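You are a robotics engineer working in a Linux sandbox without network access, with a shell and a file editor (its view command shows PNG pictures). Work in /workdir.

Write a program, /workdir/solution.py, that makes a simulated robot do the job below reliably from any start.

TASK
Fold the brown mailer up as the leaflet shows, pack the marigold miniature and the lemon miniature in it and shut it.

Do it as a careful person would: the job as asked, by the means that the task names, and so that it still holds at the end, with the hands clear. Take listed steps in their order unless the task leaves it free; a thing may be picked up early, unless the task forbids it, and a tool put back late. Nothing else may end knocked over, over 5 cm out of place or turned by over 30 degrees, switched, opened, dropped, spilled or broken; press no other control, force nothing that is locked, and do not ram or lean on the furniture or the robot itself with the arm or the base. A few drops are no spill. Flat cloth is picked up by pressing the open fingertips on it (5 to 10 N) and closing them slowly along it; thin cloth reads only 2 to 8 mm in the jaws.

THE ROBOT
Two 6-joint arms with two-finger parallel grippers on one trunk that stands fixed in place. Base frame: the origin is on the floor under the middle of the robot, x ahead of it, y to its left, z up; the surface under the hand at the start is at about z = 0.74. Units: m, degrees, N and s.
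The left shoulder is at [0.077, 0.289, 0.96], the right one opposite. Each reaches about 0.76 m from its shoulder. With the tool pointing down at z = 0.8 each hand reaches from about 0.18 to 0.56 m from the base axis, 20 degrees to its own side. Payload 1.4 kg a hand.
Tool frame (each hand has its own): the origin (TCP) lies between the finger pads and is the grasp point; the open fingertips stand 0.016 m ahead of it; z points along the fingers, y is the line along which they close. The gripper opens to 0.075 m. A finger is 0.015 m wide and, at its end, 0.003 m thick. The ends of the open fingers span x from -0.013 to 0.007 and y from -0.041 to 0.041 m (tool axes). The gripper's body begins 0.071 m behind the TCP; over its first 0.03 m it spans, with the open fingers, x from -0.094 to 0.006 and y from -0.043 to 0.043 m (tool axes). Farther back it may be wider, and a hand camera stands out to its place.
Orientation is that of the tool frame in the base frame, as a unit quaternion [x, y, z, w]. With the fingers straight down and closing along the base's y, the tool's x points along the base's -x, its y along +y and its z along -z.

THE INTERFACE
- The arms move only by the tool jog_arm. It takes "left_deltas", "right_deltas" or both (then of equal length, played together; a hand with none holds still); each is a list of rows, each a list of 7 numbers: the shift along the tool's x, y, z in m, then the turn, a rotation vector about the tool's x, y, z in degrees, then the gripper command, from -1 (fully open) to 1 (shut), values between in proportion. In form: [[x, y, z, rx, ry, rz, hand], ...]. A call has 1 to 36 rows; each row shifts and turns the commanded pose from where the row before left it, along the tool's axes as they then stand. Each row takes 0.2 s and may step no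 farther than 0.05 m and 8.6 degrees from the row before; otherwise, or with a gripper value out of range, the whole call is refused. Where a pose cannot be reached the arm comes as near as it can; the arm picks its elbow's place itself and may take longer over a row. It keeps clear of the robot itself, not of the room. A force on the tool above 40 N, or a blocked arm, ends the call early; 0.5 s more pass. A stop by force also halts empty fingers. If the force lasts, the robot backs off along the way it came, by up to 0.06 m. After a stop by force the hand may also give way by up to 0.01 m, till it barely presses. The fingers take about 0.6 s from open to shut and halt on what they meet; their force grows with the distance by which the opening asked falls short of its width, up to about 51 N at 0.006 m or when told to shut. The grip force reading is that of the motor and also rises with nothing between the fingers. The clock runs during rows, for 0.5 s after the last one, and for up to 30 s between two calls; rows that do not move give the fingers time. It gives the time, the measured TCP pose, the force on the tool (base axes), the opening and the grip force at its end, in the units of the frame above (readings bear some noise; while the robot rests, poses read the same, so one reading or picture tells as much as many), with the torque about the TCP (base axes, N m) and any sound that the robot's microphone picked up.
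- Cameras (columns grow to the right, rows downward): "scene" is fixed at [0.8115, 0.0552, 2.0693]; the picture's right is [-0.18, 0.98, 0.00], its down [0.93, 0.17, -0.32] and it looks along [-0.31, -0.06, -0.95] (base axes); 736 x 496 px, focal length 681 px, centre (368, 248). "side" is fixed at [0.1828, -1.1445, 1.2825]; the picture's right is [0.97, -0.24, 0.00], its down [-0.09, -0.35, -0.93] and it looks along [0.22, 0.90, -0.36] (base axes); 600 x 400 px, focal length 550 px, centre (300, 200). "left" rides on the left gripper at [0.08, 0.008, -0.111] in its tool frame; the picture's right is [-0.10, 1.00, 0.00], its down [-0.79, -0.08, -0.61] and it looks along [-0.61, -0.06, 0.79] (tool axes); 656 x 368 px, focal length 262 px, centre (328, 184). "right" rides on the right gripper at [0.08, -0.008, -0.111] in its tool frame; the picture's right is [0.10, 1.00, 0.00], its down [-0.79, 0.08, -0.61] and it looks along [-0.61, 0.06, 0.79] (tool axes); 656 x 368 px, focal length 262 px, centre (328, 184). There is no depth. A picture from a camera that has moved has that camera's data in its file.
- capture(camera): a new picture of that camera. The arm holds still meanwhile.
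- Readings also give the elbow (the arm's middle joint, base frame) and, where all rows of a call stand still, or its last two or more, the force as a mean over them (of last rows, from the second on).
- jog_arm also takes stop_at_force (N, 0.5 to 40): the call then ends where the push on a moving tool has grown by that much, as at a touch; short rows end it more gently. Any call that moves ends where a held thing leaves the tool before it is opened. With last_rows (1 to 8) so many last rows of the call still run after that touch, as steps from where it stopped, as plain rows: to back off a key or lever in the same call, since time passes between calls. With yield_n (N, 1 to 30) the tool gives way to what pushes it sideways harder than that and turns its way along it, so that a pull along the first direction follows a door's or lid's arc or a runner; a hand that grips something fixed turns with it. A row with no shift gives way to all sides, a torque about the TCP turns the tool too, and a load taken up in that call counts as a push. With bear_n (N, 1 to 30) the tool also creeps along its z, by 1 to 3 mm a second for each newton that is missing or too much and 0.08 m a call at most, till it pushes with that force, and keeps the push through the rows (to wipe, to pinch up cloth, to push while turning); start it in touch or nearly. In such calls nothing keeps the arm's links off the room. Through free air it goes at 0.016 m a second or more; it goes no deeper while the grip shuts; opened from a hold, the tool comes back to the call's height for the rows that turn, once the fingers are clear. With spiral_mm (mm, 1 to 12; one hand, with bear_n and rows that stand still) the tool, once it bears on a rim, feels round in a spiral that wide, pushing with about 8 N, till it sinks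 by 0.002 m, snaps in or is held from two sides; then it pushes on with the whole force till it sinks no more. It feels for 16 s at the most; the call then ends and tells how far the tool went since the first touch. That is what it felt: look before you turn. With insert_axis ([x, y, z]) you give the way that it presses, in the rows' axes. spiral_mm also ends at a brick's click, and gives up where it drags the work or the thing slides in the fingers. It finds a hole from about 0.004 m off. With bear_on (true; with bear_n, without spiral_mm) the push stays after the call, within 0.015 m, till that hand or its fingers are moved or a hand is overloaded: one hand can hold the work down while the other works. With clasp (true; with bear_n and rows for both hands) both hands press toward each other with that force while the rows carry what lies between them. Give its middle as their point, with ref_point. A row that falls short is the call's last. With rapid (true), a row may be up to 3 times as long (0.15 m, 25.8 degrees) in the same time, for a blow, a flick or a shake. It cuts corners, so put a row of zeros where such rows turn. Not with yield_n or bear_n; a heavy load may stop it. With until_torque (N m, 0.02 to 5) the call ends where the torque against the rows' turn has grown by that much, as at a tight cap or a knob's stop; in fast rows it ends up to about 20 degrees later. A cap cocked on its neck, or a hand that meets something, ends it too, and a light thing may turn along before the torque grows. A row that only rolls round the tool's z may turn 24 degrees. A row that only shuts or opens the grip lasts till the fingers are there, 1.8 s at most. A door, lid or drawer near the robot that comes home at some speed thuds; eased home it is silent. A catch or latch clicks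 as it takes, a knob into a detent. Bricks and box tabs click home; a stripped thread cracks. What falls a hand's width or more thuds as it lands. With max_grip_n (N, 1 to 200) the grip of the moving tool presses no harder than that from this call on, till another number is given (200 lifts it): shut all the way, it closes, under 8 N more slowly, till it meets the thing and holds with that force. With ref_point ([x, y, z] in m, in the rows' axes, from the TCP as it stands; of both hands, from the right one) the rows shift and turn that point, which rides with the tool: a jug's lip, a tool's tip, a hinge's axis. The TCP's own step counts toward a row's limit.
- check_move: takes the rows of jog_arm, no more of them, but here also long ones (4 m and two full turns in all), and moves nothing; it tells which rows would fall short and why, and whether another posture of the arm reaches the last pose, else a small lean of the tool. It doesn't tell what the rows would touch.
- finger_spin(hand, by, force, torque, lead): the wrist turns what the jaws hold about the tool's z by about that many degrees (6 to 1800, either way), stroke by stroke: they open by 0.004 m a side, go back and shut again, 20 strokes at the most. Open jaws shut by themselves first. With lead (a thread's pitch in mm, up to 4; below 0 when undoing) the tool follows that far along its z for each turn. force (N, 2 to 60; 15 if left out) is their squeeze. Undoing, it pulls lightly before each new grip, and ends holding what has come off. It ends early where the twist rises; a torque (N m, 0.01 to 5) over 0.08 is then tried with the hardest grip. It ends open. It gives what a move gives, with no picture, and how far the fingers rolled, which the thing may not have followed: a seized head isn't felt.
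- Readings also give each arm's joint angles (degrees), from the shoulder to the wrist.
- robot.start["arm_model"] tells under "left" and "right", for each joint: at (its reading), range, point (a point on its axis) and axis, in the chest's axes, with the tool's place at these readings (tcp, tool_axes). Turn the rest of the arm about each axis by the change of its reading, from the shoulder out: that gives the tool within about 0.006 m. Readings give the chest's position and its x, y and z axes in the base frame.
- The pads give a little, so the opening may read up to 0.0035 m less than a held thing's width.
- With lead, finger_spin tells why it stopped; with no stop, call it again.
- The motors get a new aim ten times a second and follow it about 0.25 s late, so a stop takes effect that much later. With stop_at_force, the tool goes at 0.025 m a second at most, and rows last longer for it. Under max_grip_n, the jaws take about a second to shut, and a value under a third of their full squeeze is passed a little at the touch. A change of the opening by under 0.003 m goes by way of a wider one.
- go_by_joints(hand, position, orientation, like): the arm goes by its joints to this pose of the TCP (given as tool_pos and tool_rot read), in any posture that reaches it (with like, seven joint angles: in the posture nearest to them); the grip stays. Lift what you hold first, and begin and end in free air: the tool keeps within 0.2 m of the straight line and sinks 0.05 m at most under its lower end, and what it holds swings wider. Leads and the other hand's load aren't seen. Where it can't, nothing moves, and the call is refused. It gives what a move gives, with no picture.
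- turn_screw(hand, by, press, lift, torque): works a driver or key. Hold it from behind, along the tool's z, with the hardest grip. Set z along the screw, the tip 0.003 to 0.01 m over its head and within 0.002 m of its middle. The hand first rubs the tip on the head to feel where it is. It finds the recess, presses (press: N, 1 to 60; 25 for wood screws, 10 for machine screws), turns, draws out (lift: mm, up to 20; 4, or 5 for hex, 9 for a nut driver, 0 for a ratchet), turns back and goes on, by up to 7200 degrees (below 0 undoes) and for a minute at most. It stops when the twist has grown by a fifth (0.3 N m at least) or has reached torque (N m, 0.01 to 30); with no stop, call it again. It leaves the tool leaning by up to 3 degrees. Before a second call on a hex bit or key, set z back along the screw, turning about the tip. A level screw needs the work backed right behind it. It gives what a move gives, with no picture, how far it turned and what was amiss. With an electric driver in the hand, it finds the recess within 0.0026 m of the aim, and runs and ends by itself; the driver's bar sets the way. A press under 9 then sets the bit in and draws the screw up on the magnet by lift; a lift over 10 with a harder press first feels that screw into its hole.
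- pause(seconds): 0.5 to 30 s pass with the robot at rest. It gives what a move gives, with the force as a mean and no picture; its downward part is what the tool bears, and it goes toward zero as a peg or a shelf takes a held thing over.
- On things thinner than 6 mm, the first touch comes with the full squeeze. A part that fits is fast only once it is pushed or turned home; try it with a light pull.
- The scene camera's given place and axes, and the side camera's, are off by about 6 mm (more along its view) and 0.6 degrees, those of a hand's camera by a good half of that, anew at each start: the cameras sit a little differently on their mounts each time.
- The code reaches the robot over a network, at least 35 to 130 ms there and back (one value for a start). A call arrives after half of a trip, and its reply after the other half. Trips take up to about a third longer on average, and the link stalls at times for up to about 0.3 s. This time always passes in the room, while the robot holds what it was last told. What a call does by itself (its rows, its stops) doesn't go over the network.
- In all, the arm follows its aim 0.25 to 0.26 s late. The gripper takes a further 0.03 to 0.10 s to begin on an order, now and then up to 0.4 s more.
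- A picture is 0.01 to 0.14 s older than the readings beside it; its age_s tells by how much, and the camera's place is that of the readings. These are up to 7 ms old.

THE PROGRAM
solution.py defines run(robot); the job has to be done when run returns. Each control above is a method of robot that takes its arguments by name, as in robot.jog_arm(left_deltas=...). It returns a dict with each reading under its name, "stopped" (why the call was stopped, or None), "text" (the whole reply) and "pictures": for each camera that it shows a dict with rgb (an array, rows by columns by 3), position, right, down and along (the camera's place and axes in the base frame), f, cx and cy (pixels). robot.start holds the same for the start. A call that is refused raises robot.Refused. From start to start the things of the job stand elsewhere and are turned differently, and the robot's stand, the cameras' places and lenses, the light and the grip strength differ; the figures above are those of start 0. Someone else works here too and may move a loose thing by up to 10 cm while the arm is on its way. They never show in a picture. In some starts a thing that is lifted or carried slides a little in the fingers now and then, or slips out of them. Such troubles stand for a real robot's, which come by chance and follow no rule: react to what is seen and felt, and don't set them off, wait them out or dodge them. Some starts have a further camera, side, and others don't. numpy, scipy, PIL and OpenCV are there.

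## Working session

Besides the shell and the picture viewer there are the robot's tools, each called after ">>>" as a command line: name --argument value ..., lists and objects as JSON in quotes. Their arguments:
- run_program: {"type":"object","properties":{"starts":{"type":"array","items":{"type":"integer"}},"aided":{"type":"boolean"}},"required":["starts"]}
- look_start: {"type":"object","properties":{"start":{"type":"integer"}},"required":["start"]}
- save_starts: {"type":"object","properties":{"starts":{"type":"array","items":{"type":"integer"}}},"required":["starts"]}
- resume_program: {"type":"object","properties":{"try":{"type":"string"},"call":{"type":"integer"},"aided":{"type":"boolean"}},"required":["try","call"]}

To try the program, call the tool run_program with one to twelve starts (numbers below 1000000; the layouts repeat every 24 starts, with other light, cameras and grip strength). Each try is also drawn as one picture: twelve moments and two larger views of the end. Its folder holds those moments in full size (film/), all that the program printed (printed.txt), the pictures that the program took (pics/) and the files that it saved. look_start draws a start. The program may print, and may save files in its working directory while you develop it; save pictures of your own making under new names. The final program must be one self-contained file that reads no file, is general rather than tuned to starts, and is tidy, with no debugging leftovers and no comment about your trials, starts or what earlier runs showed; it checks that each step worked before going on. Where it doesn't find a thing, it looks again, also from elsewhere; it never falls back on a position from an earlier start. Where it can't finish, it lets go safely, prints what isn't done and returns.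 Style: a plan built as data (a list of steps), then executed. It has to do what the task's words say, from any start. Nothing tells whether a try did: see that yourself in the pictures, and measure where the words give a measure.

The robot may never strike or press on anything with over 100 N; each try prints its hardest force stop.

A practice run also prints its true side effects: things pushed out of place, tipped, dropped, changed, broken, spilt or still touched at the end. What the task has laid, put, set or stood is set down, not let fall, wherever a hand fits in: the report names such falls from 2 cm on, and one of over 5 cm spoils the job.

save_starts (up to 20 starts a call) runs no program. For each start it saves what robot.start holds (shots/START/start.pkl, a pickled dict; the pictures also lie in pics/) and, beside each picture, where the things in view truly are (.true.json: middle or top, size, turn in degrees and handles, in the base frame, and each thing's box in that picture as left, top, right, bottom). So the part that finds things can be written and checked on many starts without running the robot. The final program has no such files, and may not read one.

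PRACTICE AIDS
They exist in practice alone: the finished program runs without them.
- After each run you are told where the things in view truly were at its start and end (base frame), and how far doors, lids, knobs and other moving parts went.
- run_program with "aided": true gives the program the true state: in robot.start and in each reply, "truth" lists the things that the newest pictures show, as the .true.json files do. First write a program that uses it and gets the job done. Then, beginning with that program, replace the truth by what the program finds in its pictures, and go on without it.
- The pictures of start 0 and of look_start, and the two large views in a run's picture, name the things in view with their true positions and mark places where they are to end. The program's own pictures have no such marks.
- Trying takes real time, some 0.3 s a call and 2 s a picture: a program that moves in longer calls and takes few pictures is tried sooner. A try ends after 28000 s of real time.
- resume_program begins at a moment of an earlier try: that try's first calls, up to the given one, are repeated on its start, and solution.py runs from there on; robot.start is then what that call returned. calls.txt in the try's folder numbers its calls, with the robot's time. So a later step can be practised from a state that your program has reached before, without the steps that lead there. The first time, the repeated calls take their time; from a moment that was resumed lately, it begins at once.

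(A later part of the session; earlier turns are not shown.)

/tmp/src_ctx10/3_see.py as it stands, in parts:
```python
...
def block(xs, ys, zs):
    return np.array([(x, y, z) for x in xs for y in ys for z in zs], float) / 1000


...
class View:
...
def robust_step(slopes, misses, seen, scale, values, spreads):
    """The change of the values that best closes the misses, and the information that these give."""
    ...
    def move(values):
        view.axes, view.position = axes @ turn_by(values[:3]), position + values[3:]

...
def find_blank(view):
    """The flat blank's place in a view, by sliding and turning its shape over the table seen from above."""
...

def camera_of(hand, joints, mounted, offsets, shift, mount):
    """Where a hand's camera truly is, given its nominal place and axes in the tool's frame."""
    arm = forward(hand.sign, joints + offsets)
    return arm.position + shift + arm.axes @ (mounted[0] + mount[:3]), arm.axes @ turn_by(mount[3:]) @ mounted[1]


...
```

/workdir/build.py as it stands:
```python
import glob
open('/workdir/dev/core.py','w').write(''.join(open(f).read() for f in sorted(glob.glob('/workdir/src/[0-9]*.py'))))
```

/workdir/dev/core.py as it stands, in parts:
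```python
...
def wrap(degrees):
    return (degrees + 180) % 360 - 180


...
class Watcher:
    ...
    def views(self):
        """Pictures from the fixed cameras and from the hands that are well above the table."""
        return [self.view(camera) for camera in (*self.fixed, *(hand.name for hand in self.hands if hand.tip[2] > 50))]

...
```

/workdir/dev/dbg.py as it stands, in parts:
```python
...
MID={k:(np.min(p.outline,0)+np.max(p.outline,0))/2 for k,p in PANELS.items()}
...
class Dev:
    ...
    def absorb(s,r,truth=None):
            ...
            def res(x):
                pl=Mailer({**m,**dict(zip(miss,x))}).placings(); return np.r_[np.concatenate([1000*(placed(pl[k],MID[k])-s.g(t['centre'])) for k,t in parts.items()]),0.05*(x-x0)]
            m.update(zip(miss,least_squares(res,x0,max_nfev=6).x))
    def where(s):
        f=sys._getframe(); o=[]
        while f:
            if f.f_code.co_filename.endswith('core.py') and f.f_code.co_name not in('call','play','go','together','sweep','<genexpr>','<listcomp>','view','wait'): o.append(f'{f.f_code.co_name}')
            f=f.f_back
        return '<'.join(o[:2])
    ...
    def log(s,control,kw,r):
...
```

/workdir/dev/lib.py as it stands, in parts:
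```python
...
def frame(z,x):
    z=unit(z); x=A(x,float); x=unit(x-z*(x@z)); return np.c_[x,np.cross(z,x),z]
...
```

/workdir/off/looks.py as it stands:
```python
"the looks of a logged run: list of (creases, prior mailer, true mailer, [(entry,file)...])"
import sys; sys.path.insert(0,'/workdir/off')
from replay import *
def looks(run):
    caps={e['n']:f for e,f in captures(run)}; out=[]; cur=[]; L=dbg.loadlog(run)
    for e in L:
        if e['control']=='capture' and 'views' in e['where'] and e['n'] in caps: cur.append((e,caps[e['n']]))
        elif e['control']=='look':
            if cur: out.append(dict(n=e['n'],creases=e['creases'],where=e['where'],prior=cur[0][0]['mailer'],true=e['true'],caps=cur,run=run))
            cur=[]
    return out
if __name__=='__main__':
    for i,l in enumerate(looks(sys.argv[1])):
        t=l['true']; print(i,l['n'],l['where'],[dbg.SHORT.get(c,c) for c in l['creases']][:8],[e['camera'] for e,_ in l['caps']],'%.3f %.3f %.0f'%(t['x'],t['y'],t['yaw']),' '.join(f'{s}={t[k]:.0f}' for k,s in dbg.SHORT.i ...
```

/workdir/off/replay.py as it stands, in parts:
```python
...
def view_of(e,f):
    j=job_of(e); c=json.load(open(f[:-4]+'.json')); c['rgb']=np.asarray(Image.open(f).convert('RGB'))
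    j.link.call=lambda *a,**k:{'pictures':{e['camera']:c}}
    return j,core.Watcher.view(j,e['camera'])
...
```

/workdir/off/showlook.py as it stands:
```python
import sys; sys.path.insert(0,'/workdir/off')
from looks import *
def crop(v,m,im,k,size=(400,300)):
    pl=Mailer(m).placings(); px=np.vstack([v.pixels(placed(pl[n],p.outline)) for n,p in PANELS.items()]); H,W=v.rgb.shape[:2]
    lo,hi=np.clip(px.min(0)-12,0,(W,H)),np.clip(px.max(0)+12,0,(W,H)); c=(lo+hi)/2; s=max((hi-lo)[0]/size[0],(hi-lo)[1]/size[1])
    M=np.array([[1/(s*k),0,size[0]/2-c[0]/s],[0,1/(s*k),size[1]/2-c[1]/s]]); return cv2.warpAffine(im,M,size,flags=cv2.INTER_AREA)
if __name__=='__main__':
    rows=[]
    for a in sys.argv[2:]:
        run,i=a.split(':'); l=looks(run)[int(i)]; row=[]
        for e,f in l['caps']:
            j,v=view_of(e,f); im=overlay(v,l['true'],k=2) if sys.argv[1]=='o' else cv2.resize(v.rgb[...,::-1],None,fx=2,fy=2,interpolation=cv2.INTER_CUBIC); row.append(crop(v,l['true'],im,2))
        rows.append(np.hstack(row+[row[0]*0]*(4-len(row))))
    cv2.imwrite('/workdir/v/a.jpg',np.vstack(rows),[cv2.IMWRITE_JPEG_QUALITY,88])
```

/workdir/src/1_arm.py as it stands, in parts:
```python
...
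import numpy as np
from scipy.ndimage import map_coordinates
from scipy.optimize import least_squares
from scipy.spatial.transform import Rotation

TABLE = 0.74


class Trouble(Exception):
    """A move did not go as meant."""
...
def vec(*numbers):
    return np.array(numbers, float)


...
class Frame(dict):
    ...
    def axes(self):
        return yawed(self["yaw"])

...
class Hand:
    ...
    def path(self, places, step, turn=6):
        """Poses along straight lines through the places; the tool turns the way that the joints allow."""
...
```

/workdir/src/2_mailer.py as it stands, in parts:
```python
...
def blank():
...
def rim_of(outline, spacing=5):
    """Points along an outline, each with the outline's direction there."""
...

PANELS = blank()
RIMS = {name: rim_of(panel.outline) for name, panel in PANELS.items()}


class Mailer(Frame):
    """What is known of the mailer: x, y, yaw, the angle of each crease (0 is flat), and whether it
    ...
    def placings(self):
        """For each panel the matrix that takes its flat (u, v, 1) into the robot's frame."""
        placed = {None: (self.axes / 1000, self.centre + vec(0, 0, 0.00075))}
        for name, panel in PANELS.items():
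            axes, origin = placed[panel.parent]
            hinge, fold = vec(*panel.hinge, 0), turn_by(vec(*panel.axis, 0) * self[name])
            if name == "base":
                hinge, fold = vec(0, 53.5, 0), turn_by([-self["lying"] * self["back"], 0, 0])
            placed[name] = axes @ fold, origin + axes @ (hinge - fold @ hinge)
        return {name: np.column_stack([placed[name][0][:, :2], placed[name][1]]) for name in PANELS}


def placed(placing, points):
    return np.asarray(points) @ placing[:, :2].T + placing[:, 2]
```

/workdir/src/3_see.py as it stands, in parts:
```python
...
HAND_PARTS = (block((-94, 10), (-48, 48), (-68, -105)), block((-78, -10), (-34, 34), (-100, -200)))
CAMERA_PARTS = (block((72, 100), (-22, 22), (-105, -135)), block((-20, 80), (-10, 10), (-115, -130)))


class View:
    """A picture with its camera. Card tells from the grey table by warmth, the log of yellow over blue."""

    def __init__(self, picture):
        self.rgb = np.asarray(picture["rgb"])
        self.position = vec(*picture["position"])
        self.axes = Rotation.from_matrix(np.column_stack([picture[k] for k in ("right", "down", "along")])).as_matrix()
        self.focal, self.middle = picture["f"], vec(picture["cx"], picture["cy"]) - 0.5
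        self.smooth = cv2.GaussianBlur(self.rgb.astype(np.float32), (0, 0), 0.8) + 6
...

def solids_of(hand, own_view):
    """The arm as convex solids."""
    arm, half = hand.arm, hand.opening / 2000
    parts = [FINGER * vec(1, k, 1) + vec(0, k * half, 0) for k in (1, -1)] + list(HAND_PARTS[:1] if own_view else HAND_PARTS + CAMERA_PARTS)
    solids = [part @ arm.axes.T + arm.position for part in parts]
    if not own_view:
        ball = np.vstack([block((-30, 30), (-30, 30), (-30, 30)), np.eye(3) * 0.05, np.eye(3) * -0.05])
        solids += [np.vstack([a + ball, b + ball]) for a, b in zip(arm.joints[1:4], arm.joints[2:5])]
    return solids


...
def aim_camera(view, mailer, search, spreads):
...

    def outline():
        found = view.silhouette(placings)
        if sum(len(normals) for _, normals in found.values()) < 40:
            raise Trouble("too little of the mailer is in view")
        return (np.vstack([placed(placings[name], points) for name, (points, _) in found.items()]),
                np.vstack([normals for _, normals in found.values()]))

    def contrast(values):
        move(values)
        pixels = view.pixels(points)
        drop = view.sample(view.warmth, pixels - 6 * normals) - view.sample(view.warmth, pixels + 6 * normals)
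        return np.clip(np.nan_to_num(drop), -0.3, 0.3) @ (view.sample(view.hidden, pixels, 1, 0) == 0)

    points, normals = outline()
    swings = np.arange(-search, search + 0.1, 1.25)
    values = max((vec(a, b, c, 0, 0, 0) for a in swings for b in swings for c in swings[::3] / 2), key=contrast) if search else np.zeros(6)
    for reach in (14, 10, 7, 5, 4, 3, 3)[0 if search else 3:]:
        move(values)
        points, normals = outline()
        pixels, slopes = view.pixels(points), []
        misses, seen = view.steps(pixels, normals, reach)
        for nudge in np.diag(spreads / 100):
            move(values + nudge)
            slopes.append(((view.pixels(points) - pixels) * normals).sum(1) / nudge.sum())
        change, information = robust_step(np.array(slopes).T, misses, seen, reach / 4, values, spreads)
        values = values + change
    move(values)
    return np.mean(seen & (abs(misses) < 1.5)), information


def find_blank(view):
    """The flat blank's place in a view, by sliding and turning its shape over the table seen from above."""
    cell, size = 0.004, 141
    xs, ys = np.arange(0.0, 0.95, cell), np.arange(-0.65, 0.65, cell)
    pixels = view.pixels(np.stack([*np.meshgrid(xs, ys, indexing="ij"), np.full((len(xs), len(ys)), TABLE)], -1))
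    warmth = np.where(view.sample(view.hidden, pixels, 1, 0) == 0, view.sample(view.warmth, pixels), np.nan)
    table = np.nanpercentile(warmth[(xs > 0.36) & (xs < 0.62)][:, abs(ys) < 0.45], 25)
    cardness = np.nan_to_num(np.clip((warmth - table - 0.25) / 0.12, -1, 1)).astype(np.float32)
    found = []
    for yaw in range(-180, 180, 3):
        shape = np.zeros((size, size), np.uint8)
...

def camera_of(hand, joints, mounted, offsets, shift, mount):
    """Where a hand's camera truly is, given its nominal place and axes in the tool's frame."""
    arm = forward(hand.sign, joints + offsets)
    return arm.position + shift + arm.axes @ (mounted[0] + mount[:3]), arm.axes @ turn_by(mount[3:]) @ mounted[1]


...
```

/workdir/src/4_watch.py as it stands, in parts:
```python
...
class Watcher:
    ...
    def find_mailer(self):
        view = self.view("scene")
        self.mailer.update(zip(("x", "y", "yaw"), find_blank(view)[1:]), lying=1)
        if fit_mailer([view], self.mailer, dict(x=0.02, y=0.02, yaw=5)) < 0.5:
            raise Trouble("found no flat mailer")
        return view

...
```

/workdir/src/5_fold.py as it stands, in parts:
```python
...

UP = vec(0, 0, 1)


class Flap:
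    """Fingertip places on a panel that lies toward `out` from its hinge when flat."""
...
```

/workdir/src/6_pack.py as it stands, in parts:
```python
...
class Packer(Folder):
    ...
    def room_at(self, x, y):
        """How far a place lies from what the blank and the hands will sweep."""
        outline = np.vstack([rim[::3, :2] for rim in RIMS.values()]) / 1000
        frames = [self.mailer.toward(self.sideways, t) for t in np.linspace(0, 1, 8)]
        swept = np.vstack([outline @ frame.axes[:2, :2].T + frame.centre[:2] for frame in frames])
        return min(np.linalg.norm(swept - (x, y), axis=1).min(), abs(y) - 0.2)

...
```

View /workdir/v/a.jpg

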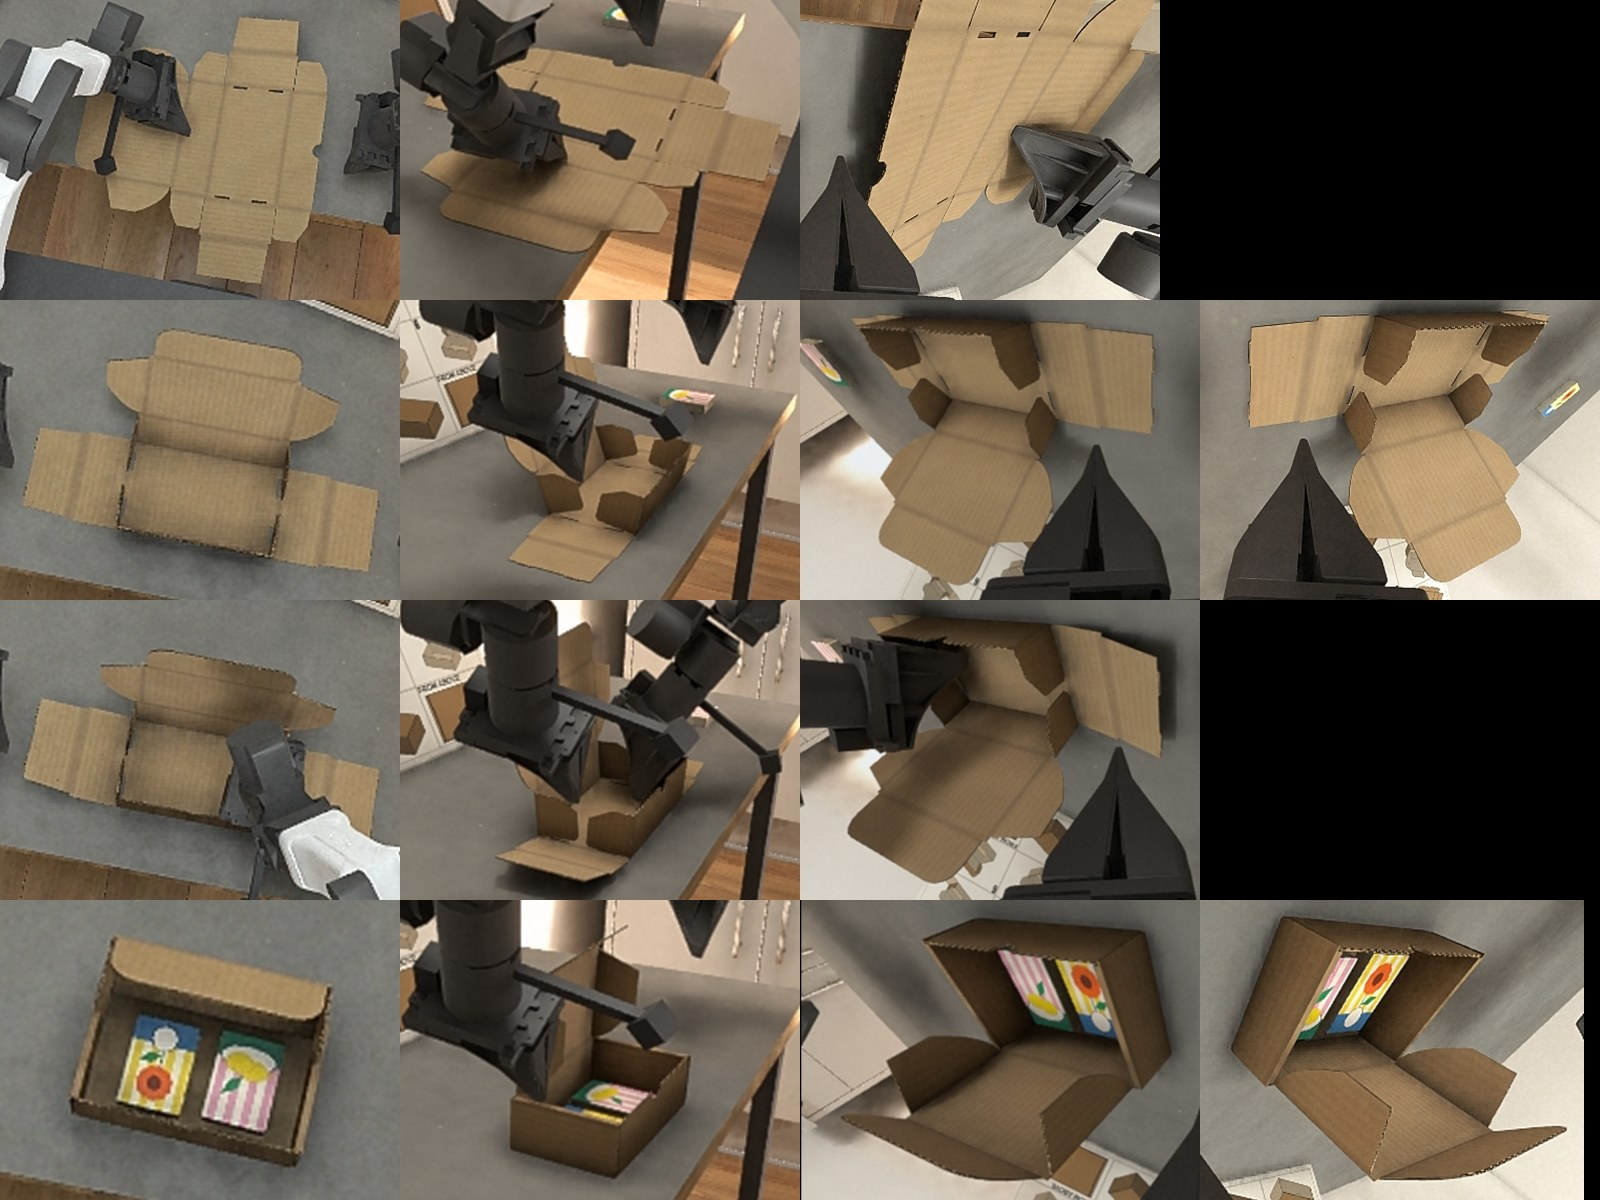

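```bash
cd /workdir; cp -r src /tmp/src_ctx11; python - <<'E'
import re
p='src/2_mailer.py'; s=open(p).read()
s=s.replace('''PANELS = blank()
RIMS = {name: rim_of(panel.outline) for name, panel in PANELS.items()}
''','''def panel_map():
    """The number of the panel at each millimetre of the flat blank; -1 beside it."""
    numbers = np.full((2 * MAP_HALF + 1,) * 2, -1, np.int8)
    for number, panel in enumerate(PANELS.values()):
        cv2.fillPoly(numbers, [np.round((np.array(panel.outline) + MAP_HALF) * 8).astype(np.int32)], number, shift=3)
    return numbers


PANELS = blank()
RIM = np.vstack([rim_of(panel.outline) for panel in PANELS.values()])
OWNER = np.concatenate([[number] * len(rim_of(panel.outline)) for number, panel in enumerate(PANELS.values())])
MAP_HALF = 270
PANEL_MAP = panel_map()
''')
s=s.replace('''        return {name: np.column_stack([placed[name][0][:, :2], placed[name][1]]) for name in PANELS}


def placed(placing, points):
    return np.asarray(points) @ placing[:, :2].T + placing[:, 2]
''','''        return np.array([np.column_stack([placed[name][0][:, :2], placed[name][1]]) for name in PANELS])

    def outlines(self):
        return [np.array(panel.outline) @ placing[:, :2].T + placing[:, 2] for panel, placing in zip(PANELS.values(), self.placings())]

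    def but(self, **changes):
        return Mailer({**self, **changes})


def rim_points(placings, along=0):
    """The points along all the panels' outlines, in the robot's frame."""
    placings, flat = placings[OWNER], RIM[:, :2] + along * RIM[:, 2:]
    return placings[..., 0] * flat[:, :1] + placings[..., 1] * flat[:, 1:] + placings[..., 2]
''')
open(p,'w').write(s)
p='src/3_see.py'; s=open(p).read()
a=s.index('class View:'); b=s.index('def solids_of')
s=s[:a]+'''# Rim points that show as edges: their numbers, pixels, normals, lengths in pixels, and whether card lies on both sides
Edges = namedtuple("Edges", "numbers pixels normals lengths inner")


class View:
    """A picture with its camera. Card tells from the grey table by warmth, the log of yellow over blue."""

    def __init__(self, picture):
        self.rgb = np.asarray(picture["rgb"])
        self.position = vec(*picture["position"])
        self.axes = Rotation.from_matrix(np.column_stack([picture[k] for k in ("right", "down", "along")])).as_matrix()
        self.focal, self.middle = picture["f"], vec(picture["cx"], picture["cy"]) - 0.5
        self.smooth = cv2.GaussianBlur(self.rgb.astype(np.float32), (0, 0), 0.8) + 6
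        self.light = np.log(self.smooth[..., :2].mean(2))
        self.warmth = self.light - np.log(self.smooth[..., 2])
        self.hidden = np.zeros(self.warmth.shape, np.uint8)

    def depth(self, points):
        return (points - self.position) @ self.axes[:, 2]

    def pixels(self, points):
        local = (points - self.position) @ self.axes
        return local[..., :2] / np.maximum(local[..., 2:], 0.01) * self.focal + self.middle

    def rays(self, pixels):
        return np.concatenate([(pixels - self.middle) / self.focal, np.ones(pixels.shape[:-1] + (1,))], -1) @ self.axes.T

    def on_table(self, points):
        """The points of the table that lie behind the given ones."""
        rays = points - self.position
        return self.position + rays * (TABLE - self.position[2]) / rays[..., 2:]

    def sample(self, image, pixels):
        """The image's values at a grid of pixels; not a number where nothing is seen."""
        pixels = pixels.astype(np.float32)
        hidden = cv2.remap(self.hidden, pixels, None, cv2.INTER_NEAREST, borderValue=1)
        return np.where(hidden, np.nan, cv2.remap(image, pixels, None, cv2.INTER_LINEAR, borderMode=cv2.BORDER_REPLICATE))

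    def hide(self, solids, margin=7):
        """Take no notice of what these convex solids may cover."""
        mask = np.zeros_like(self.hidden)
        for corners in solids:
            if (self.depth(corners) > 0.01).any():
                cv2.fillConvexPoly(mask, cv2.convexHull(np.clip(self.pixels(corners), -5000, 5000).astype(np.int32)), 1)
        self.hidden |= cv2.dilate(mask, np.ones((2 * margin + 1,) * 2, np.uint8))

    def cast(self, placings, pixels):
        """The panel seen at each pixel (-1 for none) and one over its depth."""
        inverses = np.linalg.inv(placings - np.outer(self.position, UP) + 1e-9 * np.eye(3))
        u, v, nearness = np.moveaxis(inverses.astype(np.float32) @ self.rays(pixels).T.astype(np.float32), 1, 0)
        flat = np.clip(np.dstack([u, v]) / np.maximum(nearness, 1e-3)[..., None] + MAP_HALF, 0, 2 * MAP_HALF)
        nearness = nearness * (cv2.remap(PANEL_MAP, flat, None, cv2.INTER_NEAREST) == np.arange(len(PANELS))[:, None])
        nearest = nearness.max(0)
        return np.where(nearest > 0, nearness.argmax(0), -1), nearest

    def edges(self, placings):
        """Where the mailer should show an edge; on its silhouette the normals point outward."""
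        points = rim_points(placings)
        pixels, depth = self.pixels(points), self.depth(points)
        along = self.pixels(rim_points(placings, 1)) - pixels
        lengths = np.linalg.norm(along, axis=1) + 1e-9
        normals = along[:, ::-1] * [1, -1] / lengths[:, None]
        panels, nearness = (found.reshape(3, -1) for found in self.cast(placings, np.vstack([pixels + t * normals for t in (-3, 0, 3)])))
        normals[panels[0] < 0] *= -1
        facing = np.cross(placings[..., 0], placings[..., 1]) * 1e6
        inner, outer = (panels[0] >= 0) & (panels[2] >= 0), (panels[0] < 0) != (panels[2] < 0)
        bent = abs((facing[panels[0]] * facing[panels[2]]).sum(1)) < 0.9
        keep = np.flatnonzero((outer | inner & bent) & (nearness[1] * (depth - 0.004) < 1) & (depth > 0.03)
                              & np.isfinite(self.sample(self.warmth, pixels[None])[0]))
        return Edges(keep, pixels[keep], normals[keep], 5 * lengths[keep], inner[keep])

    def steps(self, edges, reach):
        """How far along each normal the picture shows the edge, and how clearly."""
        offsets = np.arange(-reach - 2, reach + 2.01, 0.5)
        line = edges.pixels[:, None] + offsets[:, None] * edges.normals[:, None]
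        warmth, light = self.sample(self.warmth, line), self.sample(self.light, line)
        drop = np.nan_to_num(np.where(edges.inner[:, None], 0.7 * abs(light[:, :-8] - light[:, 8:]), warmth[:, :-8] - warmth[:, 8:]))
        offsets = offsets[4:-4]
        best = np.argmax(np.minimum(drop, 0.3) * (1 - 0.3 * (offsets / reach) ** 2) + 0.3 * drop, 1)
        peak = drop[np.arange(len(drop)), best]
        weights = np.maximum(drop - 0.6 * peak[:, None], 0) * (abs(offsets - offsets[best][:, None]) <= 2.5)
        return weights @ offsets / (weights.sum(1) + 1e-9), peak

    def agreement(self, placings, reach=2):
        """The length of the edges that the picture bears out, less that of those that it does not."""
        edges = self.edges(placings)
        if not len(edges.numbers):
            return 0
        return np.clip(self.steps(edges, reach)[1] / CLEAR_STEP - 1, -1, 1) @ np.sqrt(edges.lengths)


'''+s[b:]
s=s.replace('''CAMERA_PARTS = (block((72, 100), (-22, 22), (-105, -135)), block((-20, 80), (-10, 10), (-115, -130)))
''','''CAMERA_PARTS = (block((72, 100), (-22, 22), (-105, -135)), block((-20, 80), (-10, 10), (-115, -130)))
CLEAR_STEP = 0.12
''').replace('''(-115, -130)))
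CLEAR_STEP = 0.12


#''','''(-115, -130)))
CLEAR_STEP = 0.12

#''')
a=s.index('    def outline():'); b=s.index('def camera_of')
s=s[:a]+'''    def outline():
        edges = view.edges(placings)
        if len(edges.numbers) < 40:
            raise Trouble("too little of the mailer is in view")
        return edges, rim_points(placings)[edges.numbers]

    def contrast(values):
        move(values)
        inside, outside = view.sample(view.warmth, view.pixels(points) + np.multiply.outer((-6, 6), edges.normals))
        return np.clip(np.nan_to_num(inside - outside), -0.3, 0.3).sum()

    edges, points = outline()
    swings = np.arange(-search, search + 0.1, 1.25)
    values = max((vec(a, b, c, 0, 0, 0) for a in swings for b in swings for c in swings[::3] / 2), key=contrast) if search else np.zeros(6)
    for reach in (14, 10, 7, 5, 4, 3, 3)[0 if search else 3:]:
        move(values)
        edges, points = outline()
        (misses, clarity), slopes = view.steps(edges, reach), []
        for nudge in np.diag(spreads / 100):
            move(values + nudge)
            slopes.append(((view.pixels(points) - edges.pixels) * edges.normals).sum(1) / nudge.sum())
        change, information = robust_step(np.array(slopes).T, misses, clarity > CLEAR_STEP, reach / 4, values, spreads)
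        values = values + change
    move(values)
    return np.mean((clarity > CLEAR_STEP) & (abs(misses) < 1.5)), information


def find_shape(view, mailer):
    """The mailer where its shape, slid and turned over the table, best covers what looks like card in a view."""
    cell, size = 0.004, 161
    xs, ys = np.arange(-0.05, 1.0, cell), np.arange(-0.7, 0.7, cell)
    warmth = view.sample(view.warmth, view.pixels(np.stack([*np.meshgrid(xs, ys, indexing="ij"), np.full((len(xs), len(ys)), TABLE)], -1)))
    table = np.nanpercentile(warmth[(xs > 0.36) & (xs < 0.62)][:, abs(ys) < 0.45], 25)
    cardness = np.nan_to_num(np.clip((warmth - table - 0.25) / 0.12, -1, 1)).astype(np.float32)
    found = []
    for yaw in range(-180, 180, 3):
        shape, turned = np.zeros((size, size), np.uint8), mailer.but(x=0.42, y=0, yaw=yaw)
        for outline in turned.outlines():
            corners = (view.on_table(outline) - turned.centre) / cell + size // 2
            cv2.fillPoly(shape, [np.round(corners[:, 1::-1] * 8).astype(np.int32)], 1, shift=3)
        band = 2.0 * shape - cv2.dilate(shape, np.ones((9, 9))) - 0.75 * cv2.erode(shape, np.ones((9, 9)))
        scores = cv2.matchTemplate(cardness, band.astype(np.float32), cv2.TM_CCORR) / abs(band).sum()
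        i, j = np.unravel_index(scores.argmax(), scores.shape)
        found.append((scores.max(), xs[i + size // 2], ys[j + size // 2], yaw))
    return mailer.but(**dict(zip(("x", "y", "yaw"), max(found)[1:])))


def fit_mailer(views, mailer, spreads, reaches=(9, 6, 4, 3, 3)):
    """Refine the named figures of the mailer on its edges. Gives the share of these that fits."""
    names, widths = list(spreads), vec(*spreads.values())
    prior = vec(*(mailer[name] for name in names))
    for reach in reaches:
        placings = mailer.placings()
        shown = [(view, edges) for view in views for edges in [view.edges(placings)] if len(edges.numbers)]
        if not shown:
            return 0
        misses, clarity = np.hstack([view.steps(edges, reach) for view, edges in shown])
        nudged = [rim_points(mailer.but(**{name: mailer[name] + width / 100}).placings()) for name, width in spreads.items()]
        slopes = np.array([np.concatenate([((view.pixels(points[edges.numbers]) - edges.pixels) * edges.normals).sum(1)
                                           for view, edges in shown]) for points in nudged]).T * 100 / widths
        values = vec(*(mailer[name] for name in names))
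        change, _ = robust_step(slopes, misses, (clarity > CLEAR_STEP) / 4, reach / 4, values - prior, widths)
        mailer.update(zip(names, values + change))
    return np.mean((clarity > CLEAR_STEP) & (abs(misses) < 1.5))


'''+s[b:]
open(p,'w').write(s)
p='src/1_arm.py'; s=open(p).read()
s=s.replace('from scipy.ndimage import map_coordinates\n','').replace('TABLE = 0.74\n','TABLE = 0.74\nUP = np.array([0.0, 0, 1])\n'); open(p,'w').write(s)
p='src/5_fold.py'; s=open(p).read()
s=s.replace('UP = vec(0, 0, 1)\n\n\n',''); open(p,'w').write(s)
p='src/6_pack.py'; s=open(p).read()
s=s.replace("outline = np.vstack([rim[::3, :2] for rim in RIMS.values()]) / 1000","outline = RIM[::3, :2] / 1000"); open(p,'w').write(s)
p='src/4_watch.py'; s=open(p).read()
s=s.replace('''self.mailer.update(zip(("x", "y", "yaw"), find_blank(view)[1:]), lying=1)''','''self.mailer.update(find_shape(view, self.mailer), lying=1)'''); open(p,'w').write(s)
p='off/replay.py'; s=open(p).read()
s=s.replace("pl=Mailer(m).placings()\n    for n,p in PANELS.items(): cv2.polylines(im,[np.round(((v.pixels(placed(pl[n],p.outline))","ol=Mailer(m).outlines()\n    for o in ol: cv2.polylines(im,[np.round(((v.pixels(o)"); open(p,'w').write(s)
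p='off/showlook.py'; s=open(p).read()
s=s.replace("pl=Mailer(m).placings(); px=np.vstack([v.pixels(placed(pl[n],p.outline)) for n,p in PANELS.items()])","px=v.pixels(np.vstack(Mailer(m).outlines()))"); open(p,'w').write(s)
p='dev/dbg.py'; s=open(p).read()
s=s.replace("pl=Mailer({**m,**dict(zip(miss,x))}).placings(); return np.r_[np.concatenate([1000*(placed(pl[k],MID[k])-","pl=dict(zip(PANELS,Mailer({**m,**dict(zip(miss,x))}).placings())); return np.r_[np.concatenate([1000*(pl[k]@vec(*MID[k],1)-"); open(p,'w').write(s)
E
python build.py; cat > /tmp/a.py <<'E'
import sys,time; sys.path.insert(0,'/workdir/off')
from showlook import *
rows=[]
for a in ('073_start16:12','073_start16:15','073_start16:35','073_start0:5'):
    run,i=a.split(':'); l=looks(run)[int(i)]; row=[]
    for e,f in l['caps']:
        j,v=view_of(e,f); m=Mailer(l['true']); t=time.time(); pl=m.placings(); t1=time.time(); E=v.edges(pl); t2=time.time(); mi,cl=v.steps(E,3); t3=time.time()
        print(e['camera'],len(RIM),len(E.numbers),'ms %.1f %.1f %.1f'%(1000*(t1-t),1000*(t2-t1),1000*(t3-t2)),'outer',np.median(cl[~E.inner]),np.median(mi[~E.inner]),'inner',np.median(cl[E.inner]) if E.inner.any() else 0)
        im=cv2.resize(v.rgb[...,::-1],None,fx=3,fy=3,interpolation=cv2.INTER_CUBIC)
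        for p,inn,c in zip(E.pixels,E.inner,cl): cv2.circle(im,tuple(np.round((p+0.5)*3-0.5).astype(int)),2 if e['camera'] in('scene','side') else 3,(0,0,255) if c<0.12 else (255,255,0) if inn else (0,255,0),-1)
        row.append(crop(v,l['true'],im,3))
    rows.append(np.hstack(row+[row[0]*0]*(4-len(row))))
cv2.imwrite('/workdir/v/a.jpg',np.vstack(rows),[cv2.IMWRITE_JPEG_QUALITY,88])
E
python /tmp/a.py
```

```text
scene 1091 533 ms 0.3 2.4 0.7 outer 0.26286554 0.1932195597277119 inner 0.1749007
side 1091 375 ms 0.3 1.5 0.5 outer 0.32123426 0.19029598436492073 inner 0.39301482
left 1091 577 ms 0.3 1.4 0.7 outer 0.25021374 -0.3198707373831463 inner 0.30211738
right 1091 584 ms 0.3 1.3 0.6 outer 0.24400464 1.0115347694788954 inner 0.28302833
scene 1091 330 ms 0.3 1.5 0.5 outer 0.26965436 0.07161796229910525 inner 0.25511563
side 1091 295 ms 0.3 1.4 0.4 outer 0.3311435 0.2776615350377816 inner 0.46454716
left 1091 488 ms 0.3 1.4 0.6 outer 0.25097454 0.0948707423669306 inner 0.31460714
scene 1091 660 ms 0.3 1.4 0.7 outer 0.31435168 -0.09662401101580878 inner 0.38389263
side 1091 436 ms 0.3 1.4 0.6 outer 0.4007765 -0.3692019572635144 inner 0.5967443
left 1091 733 ms 0.3 1.5 0.8 outer 0.3295355 -1.005285342658227 inner 0.29314178
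right 1091 794 ms 0.3 1.3 0.8 outer 0.34529993 0.49779023136499323 inner 0.31514806
scene 1091 241 ms 0.3 1.3 0.4 outer 0.2549893 0.3679807421710446 inner 0
side 1091 196 ms 0.3 1.3 0.3 outer 0.17845845 0.3964085850474682 inner 0
right 1091 154 ms 0.3 1.3 0.3 outer 0.23244624 -1.1601085784710237 inner 0
```

View /workdir/v/a.jpg

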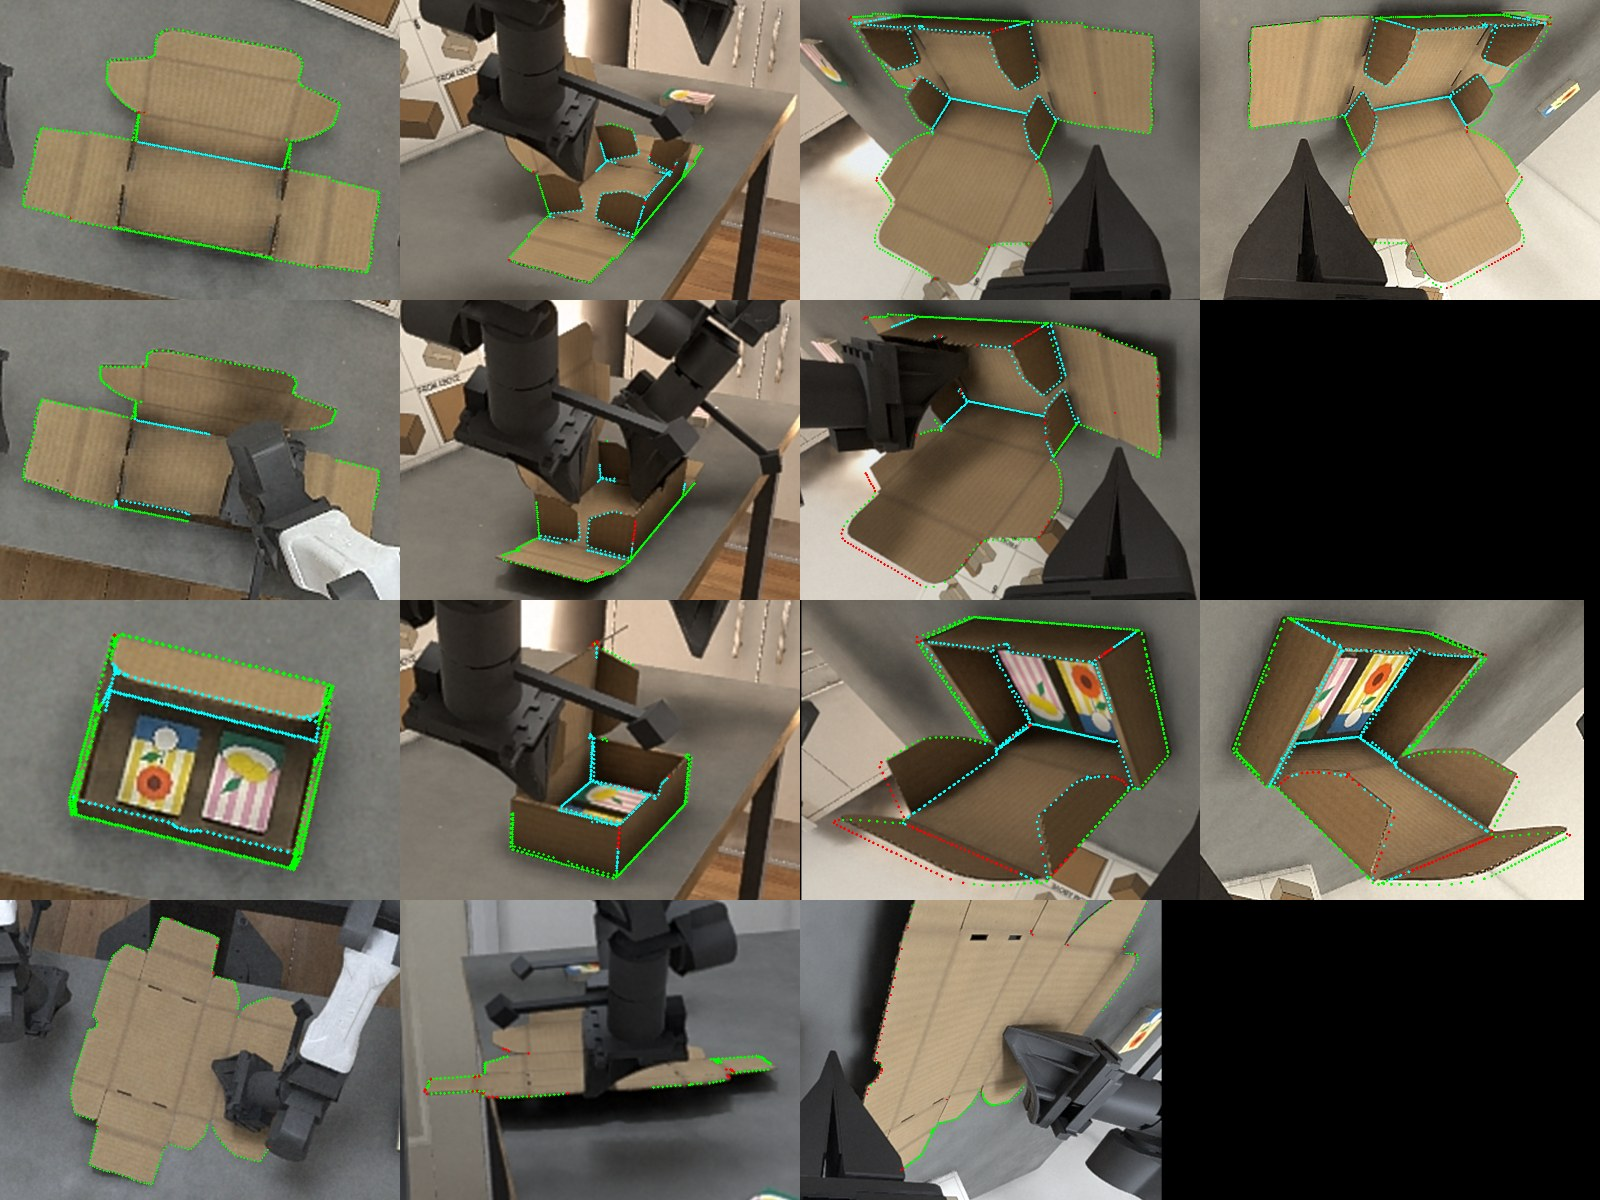

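```bash
cd /workdir; python - <<'E'
p='src/3_see.py'; s=open(p).read()
s=s.replace('''def camera_of(''','''def sweep_crease(views, mailer, crease):
    """Try a crease at every angle that it can take, and keep the one that the views bear out best."""
    def merit(angle):
        placings = mailer.but(**{crease: angle}).placings()
        return sum(view.agreement(placings) for view in views) - 0.1 * abs(angle - mailer[crease])

    step = 2.5 if crease in ("back", "lid") or "outer" in crease else 6
    mailer[crease] = max((mailer[crease], *np.arange(0, 112, step)), key=merit)


def read_mailer(views, mailer, creases):
    """Fit the mailer's place and the named creases to the views. Gives the share of its edges that fits."""
    place = dict(x=0.01, y=0.01, yaw=4)
    fit_mailer(views, mailer, place, (14, 9, 6))
    for crease in creases:
        sweep_crease(views, mailer, crease)
    return fit_mailer(views, mailer, {**place, **dict.fromkeys(creases, 5)}, (6, 4, 3, 3))


def camera_of(''')
open(p,'w').write(s)
E
python build.py; cat > off/ev.py <<'E'
"evaluate read_mailer on logged looks: ev.py noside(0/1) run[:i,j] ..."
import sys,time,os; os.environ['OMP_NUM_THREADS']=os.environ['OPENBLAS_NUM_THREADS']='1'; sys.path.insert(0,'/workdir/off')
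from looks import *
cv2.setNumThreads(1)
def one(l,noside,prior=None):
    V=[view_of(e,f)[1] for e,f in l['caps'] if not(noside and e['camera']=='side')]; m=Mailer(prior or l['prior']); cr=[c for c in l['creases'] if c!='base']
    t0=time.time(); sh=read_mailer(V,m,cr); return V,m,sh,time.time()-t0
def line(l,m,sh):
    t=Mailer(l['true']); d=1000*t.axes.T@(m.centre-t.centre); cr=[c for c in l['creases'] if c!='base']
    bad=[f'{dbg.SHORT[k]}={t[k]:.0f}{m[k]-t[k]:+.0f}' for k in cr if abs(m[k]-t[k])>(3 if k in('back','lid','front') else 6)]
    flag=bad or np.hypot(*d[:2])>2.5 or abs(wrap(m['yaw']-t['yaw']))>1.5 or sh<0.5
    return flag,f"{l['where'][:22]:22} sh{sh:.2f} d({d[0]:.1f} {d[1]:.1f} {wrap(m['yaw']-t['yaw']):.1f}) "+' '.join(bad)
if __name__=='__main__':
    for a in sys.argv[2:]:
        run,*sel=a.split(':'); T=0; S=[]
        for i,l in enumerate(looks(run)):
            if sel and str(i) not in sel[0].split(','): continue
            V,m,sh,dt=one(l,int(sys.argv[1])); T+=dt; S.append(sh); flag,s=line(l,m,sh)
            if flag or sel: print(run[-7:],i,s,flush=True)
        print(run,'n',len(S),'time %.0f'%T,'share med %.2f'%np.median(S))
E
(python off/ev.py 0 073_start16 > /tmp/e0.txt &  python off/ev.py 1 073_start16 > /tmp/e1.txt; wait); cat /tmp/e0.txt /tmp/e1.txt
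```

```text
start16 1 lay_sideways<fold_back sh0.05 d(56.7 63.6 5.9) 
start16 5 fold_back<attempt      sh0.65 d(0.2 0.2 0.0) B=84-3 F=1+8
start16 6 face_mailer<stand_up   sh0.46 d(0.7 -3.7 -0.1) B=72-5 L=0+5
start16 7 fold_front<attempt     sh0.45 d(2.5 -1.7 0.1) 
start16 8 face_mailer<fold_front sh0.60 d(-0.0 -1.4 -0.1) B=72-3 F=86-16
start16 12 face_mailer<fold_ears  sh0.67 d(-0.7 -0.8 -0.1) B=70-3 L=0+3
start16 13 fold_side<attempt      sh0.84 d(-1.0 0.0 0.1) lt=-13+13
start16 15 look<fold_side         sh0.74 d(-1.8 0.5 -0.1) lt=7-15
start16 17 face_mailer<fold_side  sh0.59 d(0.1 0.6 -0.3) lo=90-42 lt=88-84 li=92-95
start16 20 look<fold_side         sh0.65 d(1.5 0.0 -0.3) ri=0+9
start16 22 face_mailer<fold_side  sh0.58 d(-1.5 0.3 0.1) rt=88+24 ri=92-15
start16 23 attempt                sh0.56 d(-1.9 -0.4 0.0) rfe=90-8 rbe=90+14 rt=88+16
start16 28 fold_wing<attempt      sh0.68 d(-3.2 0.6 -0.4) 
start16 31 fold_wing<attempt      sh0.64 d(2.8 -0.8 0.3) 
start16 33 face_mailer<fold_wing  sh0.54 d(-0.4 0.5 0.3) rw=87-47
start16 37 face_mailer<shut_lid   sh0.64 d(0.5 1.0 0.4) B=89+4
073_start16 n 40 time 26 share med 0.64
start16 0 lay_sideways<fold_back sh0.41 d(-0.4 0.4 -0.1) 
start16 1 lay_sideways<fold_back sh0.05 d(68.6 59.2 -2.2) 
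start16 5 fold_back<attempt      sh0.62 d(0.1 0.2 0.1) B=84-3 F=1+8
start16 6 face_mailer<stand_up   sh0.37 d(1.1 -23.3 0.1) B=72-11 L=0+3 F=53+22
start16 7 fold_front<attempt     sh0.50 d(2.7 -1.3 -0.0) 
start16 8 face_mailer<fold_front sh0.55 d(0.0 -1.6 0.0) B=72-3 F=86-16
start16 12 face_mailer<fold_ears  sh0.62 d(-0.6 -1.3 0.0) B=70-4 L=0+4
start16 13 fold_side<attempt      sh0.84 d(-1.2 0.2 0.2) lt=-13+13
start16 15 look<fold_side         sh0.73 d(-2.2 0.4 -0.1) lt=7-15
start16 17 face_mailer<fold_side  sh0.58 d(-0.2 0.5 -0.3) lo=90-41 lt=88-84 li=92-95
start16 18 fold_side<attempt      sh0.73 d(2.3 -1.3 -0.1) 
start16 20 look<fold_side         sh0.63 d(2.9 -1.6 -0.0) 
start16 22 face_mailer<fold_side  sh0.53 d(-1.5 0.3 0.1) rt=88+24 ri=92-15
start16 23 attempt                sh0.48 d(-1.2 -2.2 -0.1) rfe=90-9 rbe=90-7 lbe=90+14 lt=88+6
start16 24 pack<attempt           sh0.39 d(2.3 -3.9 0.1) 
start16 25 face_mailer<pack       sh0.47 d(-0.5 1.0 0.8) 
start16 27 face_mailer<pack       sh0.48 d(-0.6 0.4 0.4) 
start16 28 fold_wing<attempt      sh0.61 d(-3.7 0.5 -0.4) 
start16 31 fold_wing<attempt      sh0.63 d(3.6 -1.0 0.4) 
start16 32 fold_wing<attempt      sh0.65 d(2.4 -0.9 0.3) 
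start16 33 face_mailer<fold_wing  sh0.51 d(-0.5 0.5 0.3) rw=87-47
start16 34 fold_tuck<attempt      sh0.71 d(3.3 -0.6 0.4) 
start16 37 face_mailer<shut_lid   sh0.60 d(0.4 0.9 0.4) B=89+4
start16 39                        sh0.45 d(0.8 -1.8 -0.2) 
073_start16 n 40 time 20 share med 0.62
```

```bash
cd /workdir; cat > off/sv.py <<'E'
"show fits: sv.py noside run:i ..."
import sys; sys.path.insert(0,'/workdir/off')
from ev import *
from showlook import crop
rows=[]
for a in sys.argv[2:]:
    run,i=a.split(':'); l=looks(run)[int(i)]; row=[]; V,m,sh,dt=one(l,int(sys.argv[1])); print(a,line(l,m,sh)[1])
    for v in V:
        E=v.edges(m.placings()); im=cv2.resize(v.rgb[...,::-1],None,fx=3,fy=3,interpolation=cv2.INTER_CUBIC)
        if len(E.numbers):
            mi,cl=v.steps(E,3)
            for p,inn,c,x in zip(E.pixels,E.inner,cl,mi): cv2.circle(im,tuple(np.round((p+0.5)*3-0.5).astype(int)),2 if v.focal>400 else 3,(0,0,255) if c<0.12 else (0,200,255) if abs(x)>1.5 else (255,255,0) if inn else (0,255,0),-1)
        row.append(crop(v,l['true'],im,3))
    rows.append(np.hstack(row+[row[0]*0]*(4-int(sys.argv[1])-len(row))))
cv2.imwrite('/workdir/v/a.jpg',np.vstack(rows),[cv2.IMWRITE_JPEG_QUALITY,88])
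E
python off/sv.py 0 073_start16:6 073_start16:8 073_start16:33
```

```text
073_start16:6 face_mailer<stand_up   sh0.46 d(0.7 -3.7 -0.1) B=72-5 L=0+5
073_start16:8 face_mailer<fold_front sh0.60 d(-0.0 -1.4 -0.1) B=72-3 F=86-16
073_start16:33 face_mailer<fold_wing  sh0.54 d(-0.4 0.5 0.3) rw=87-47
```

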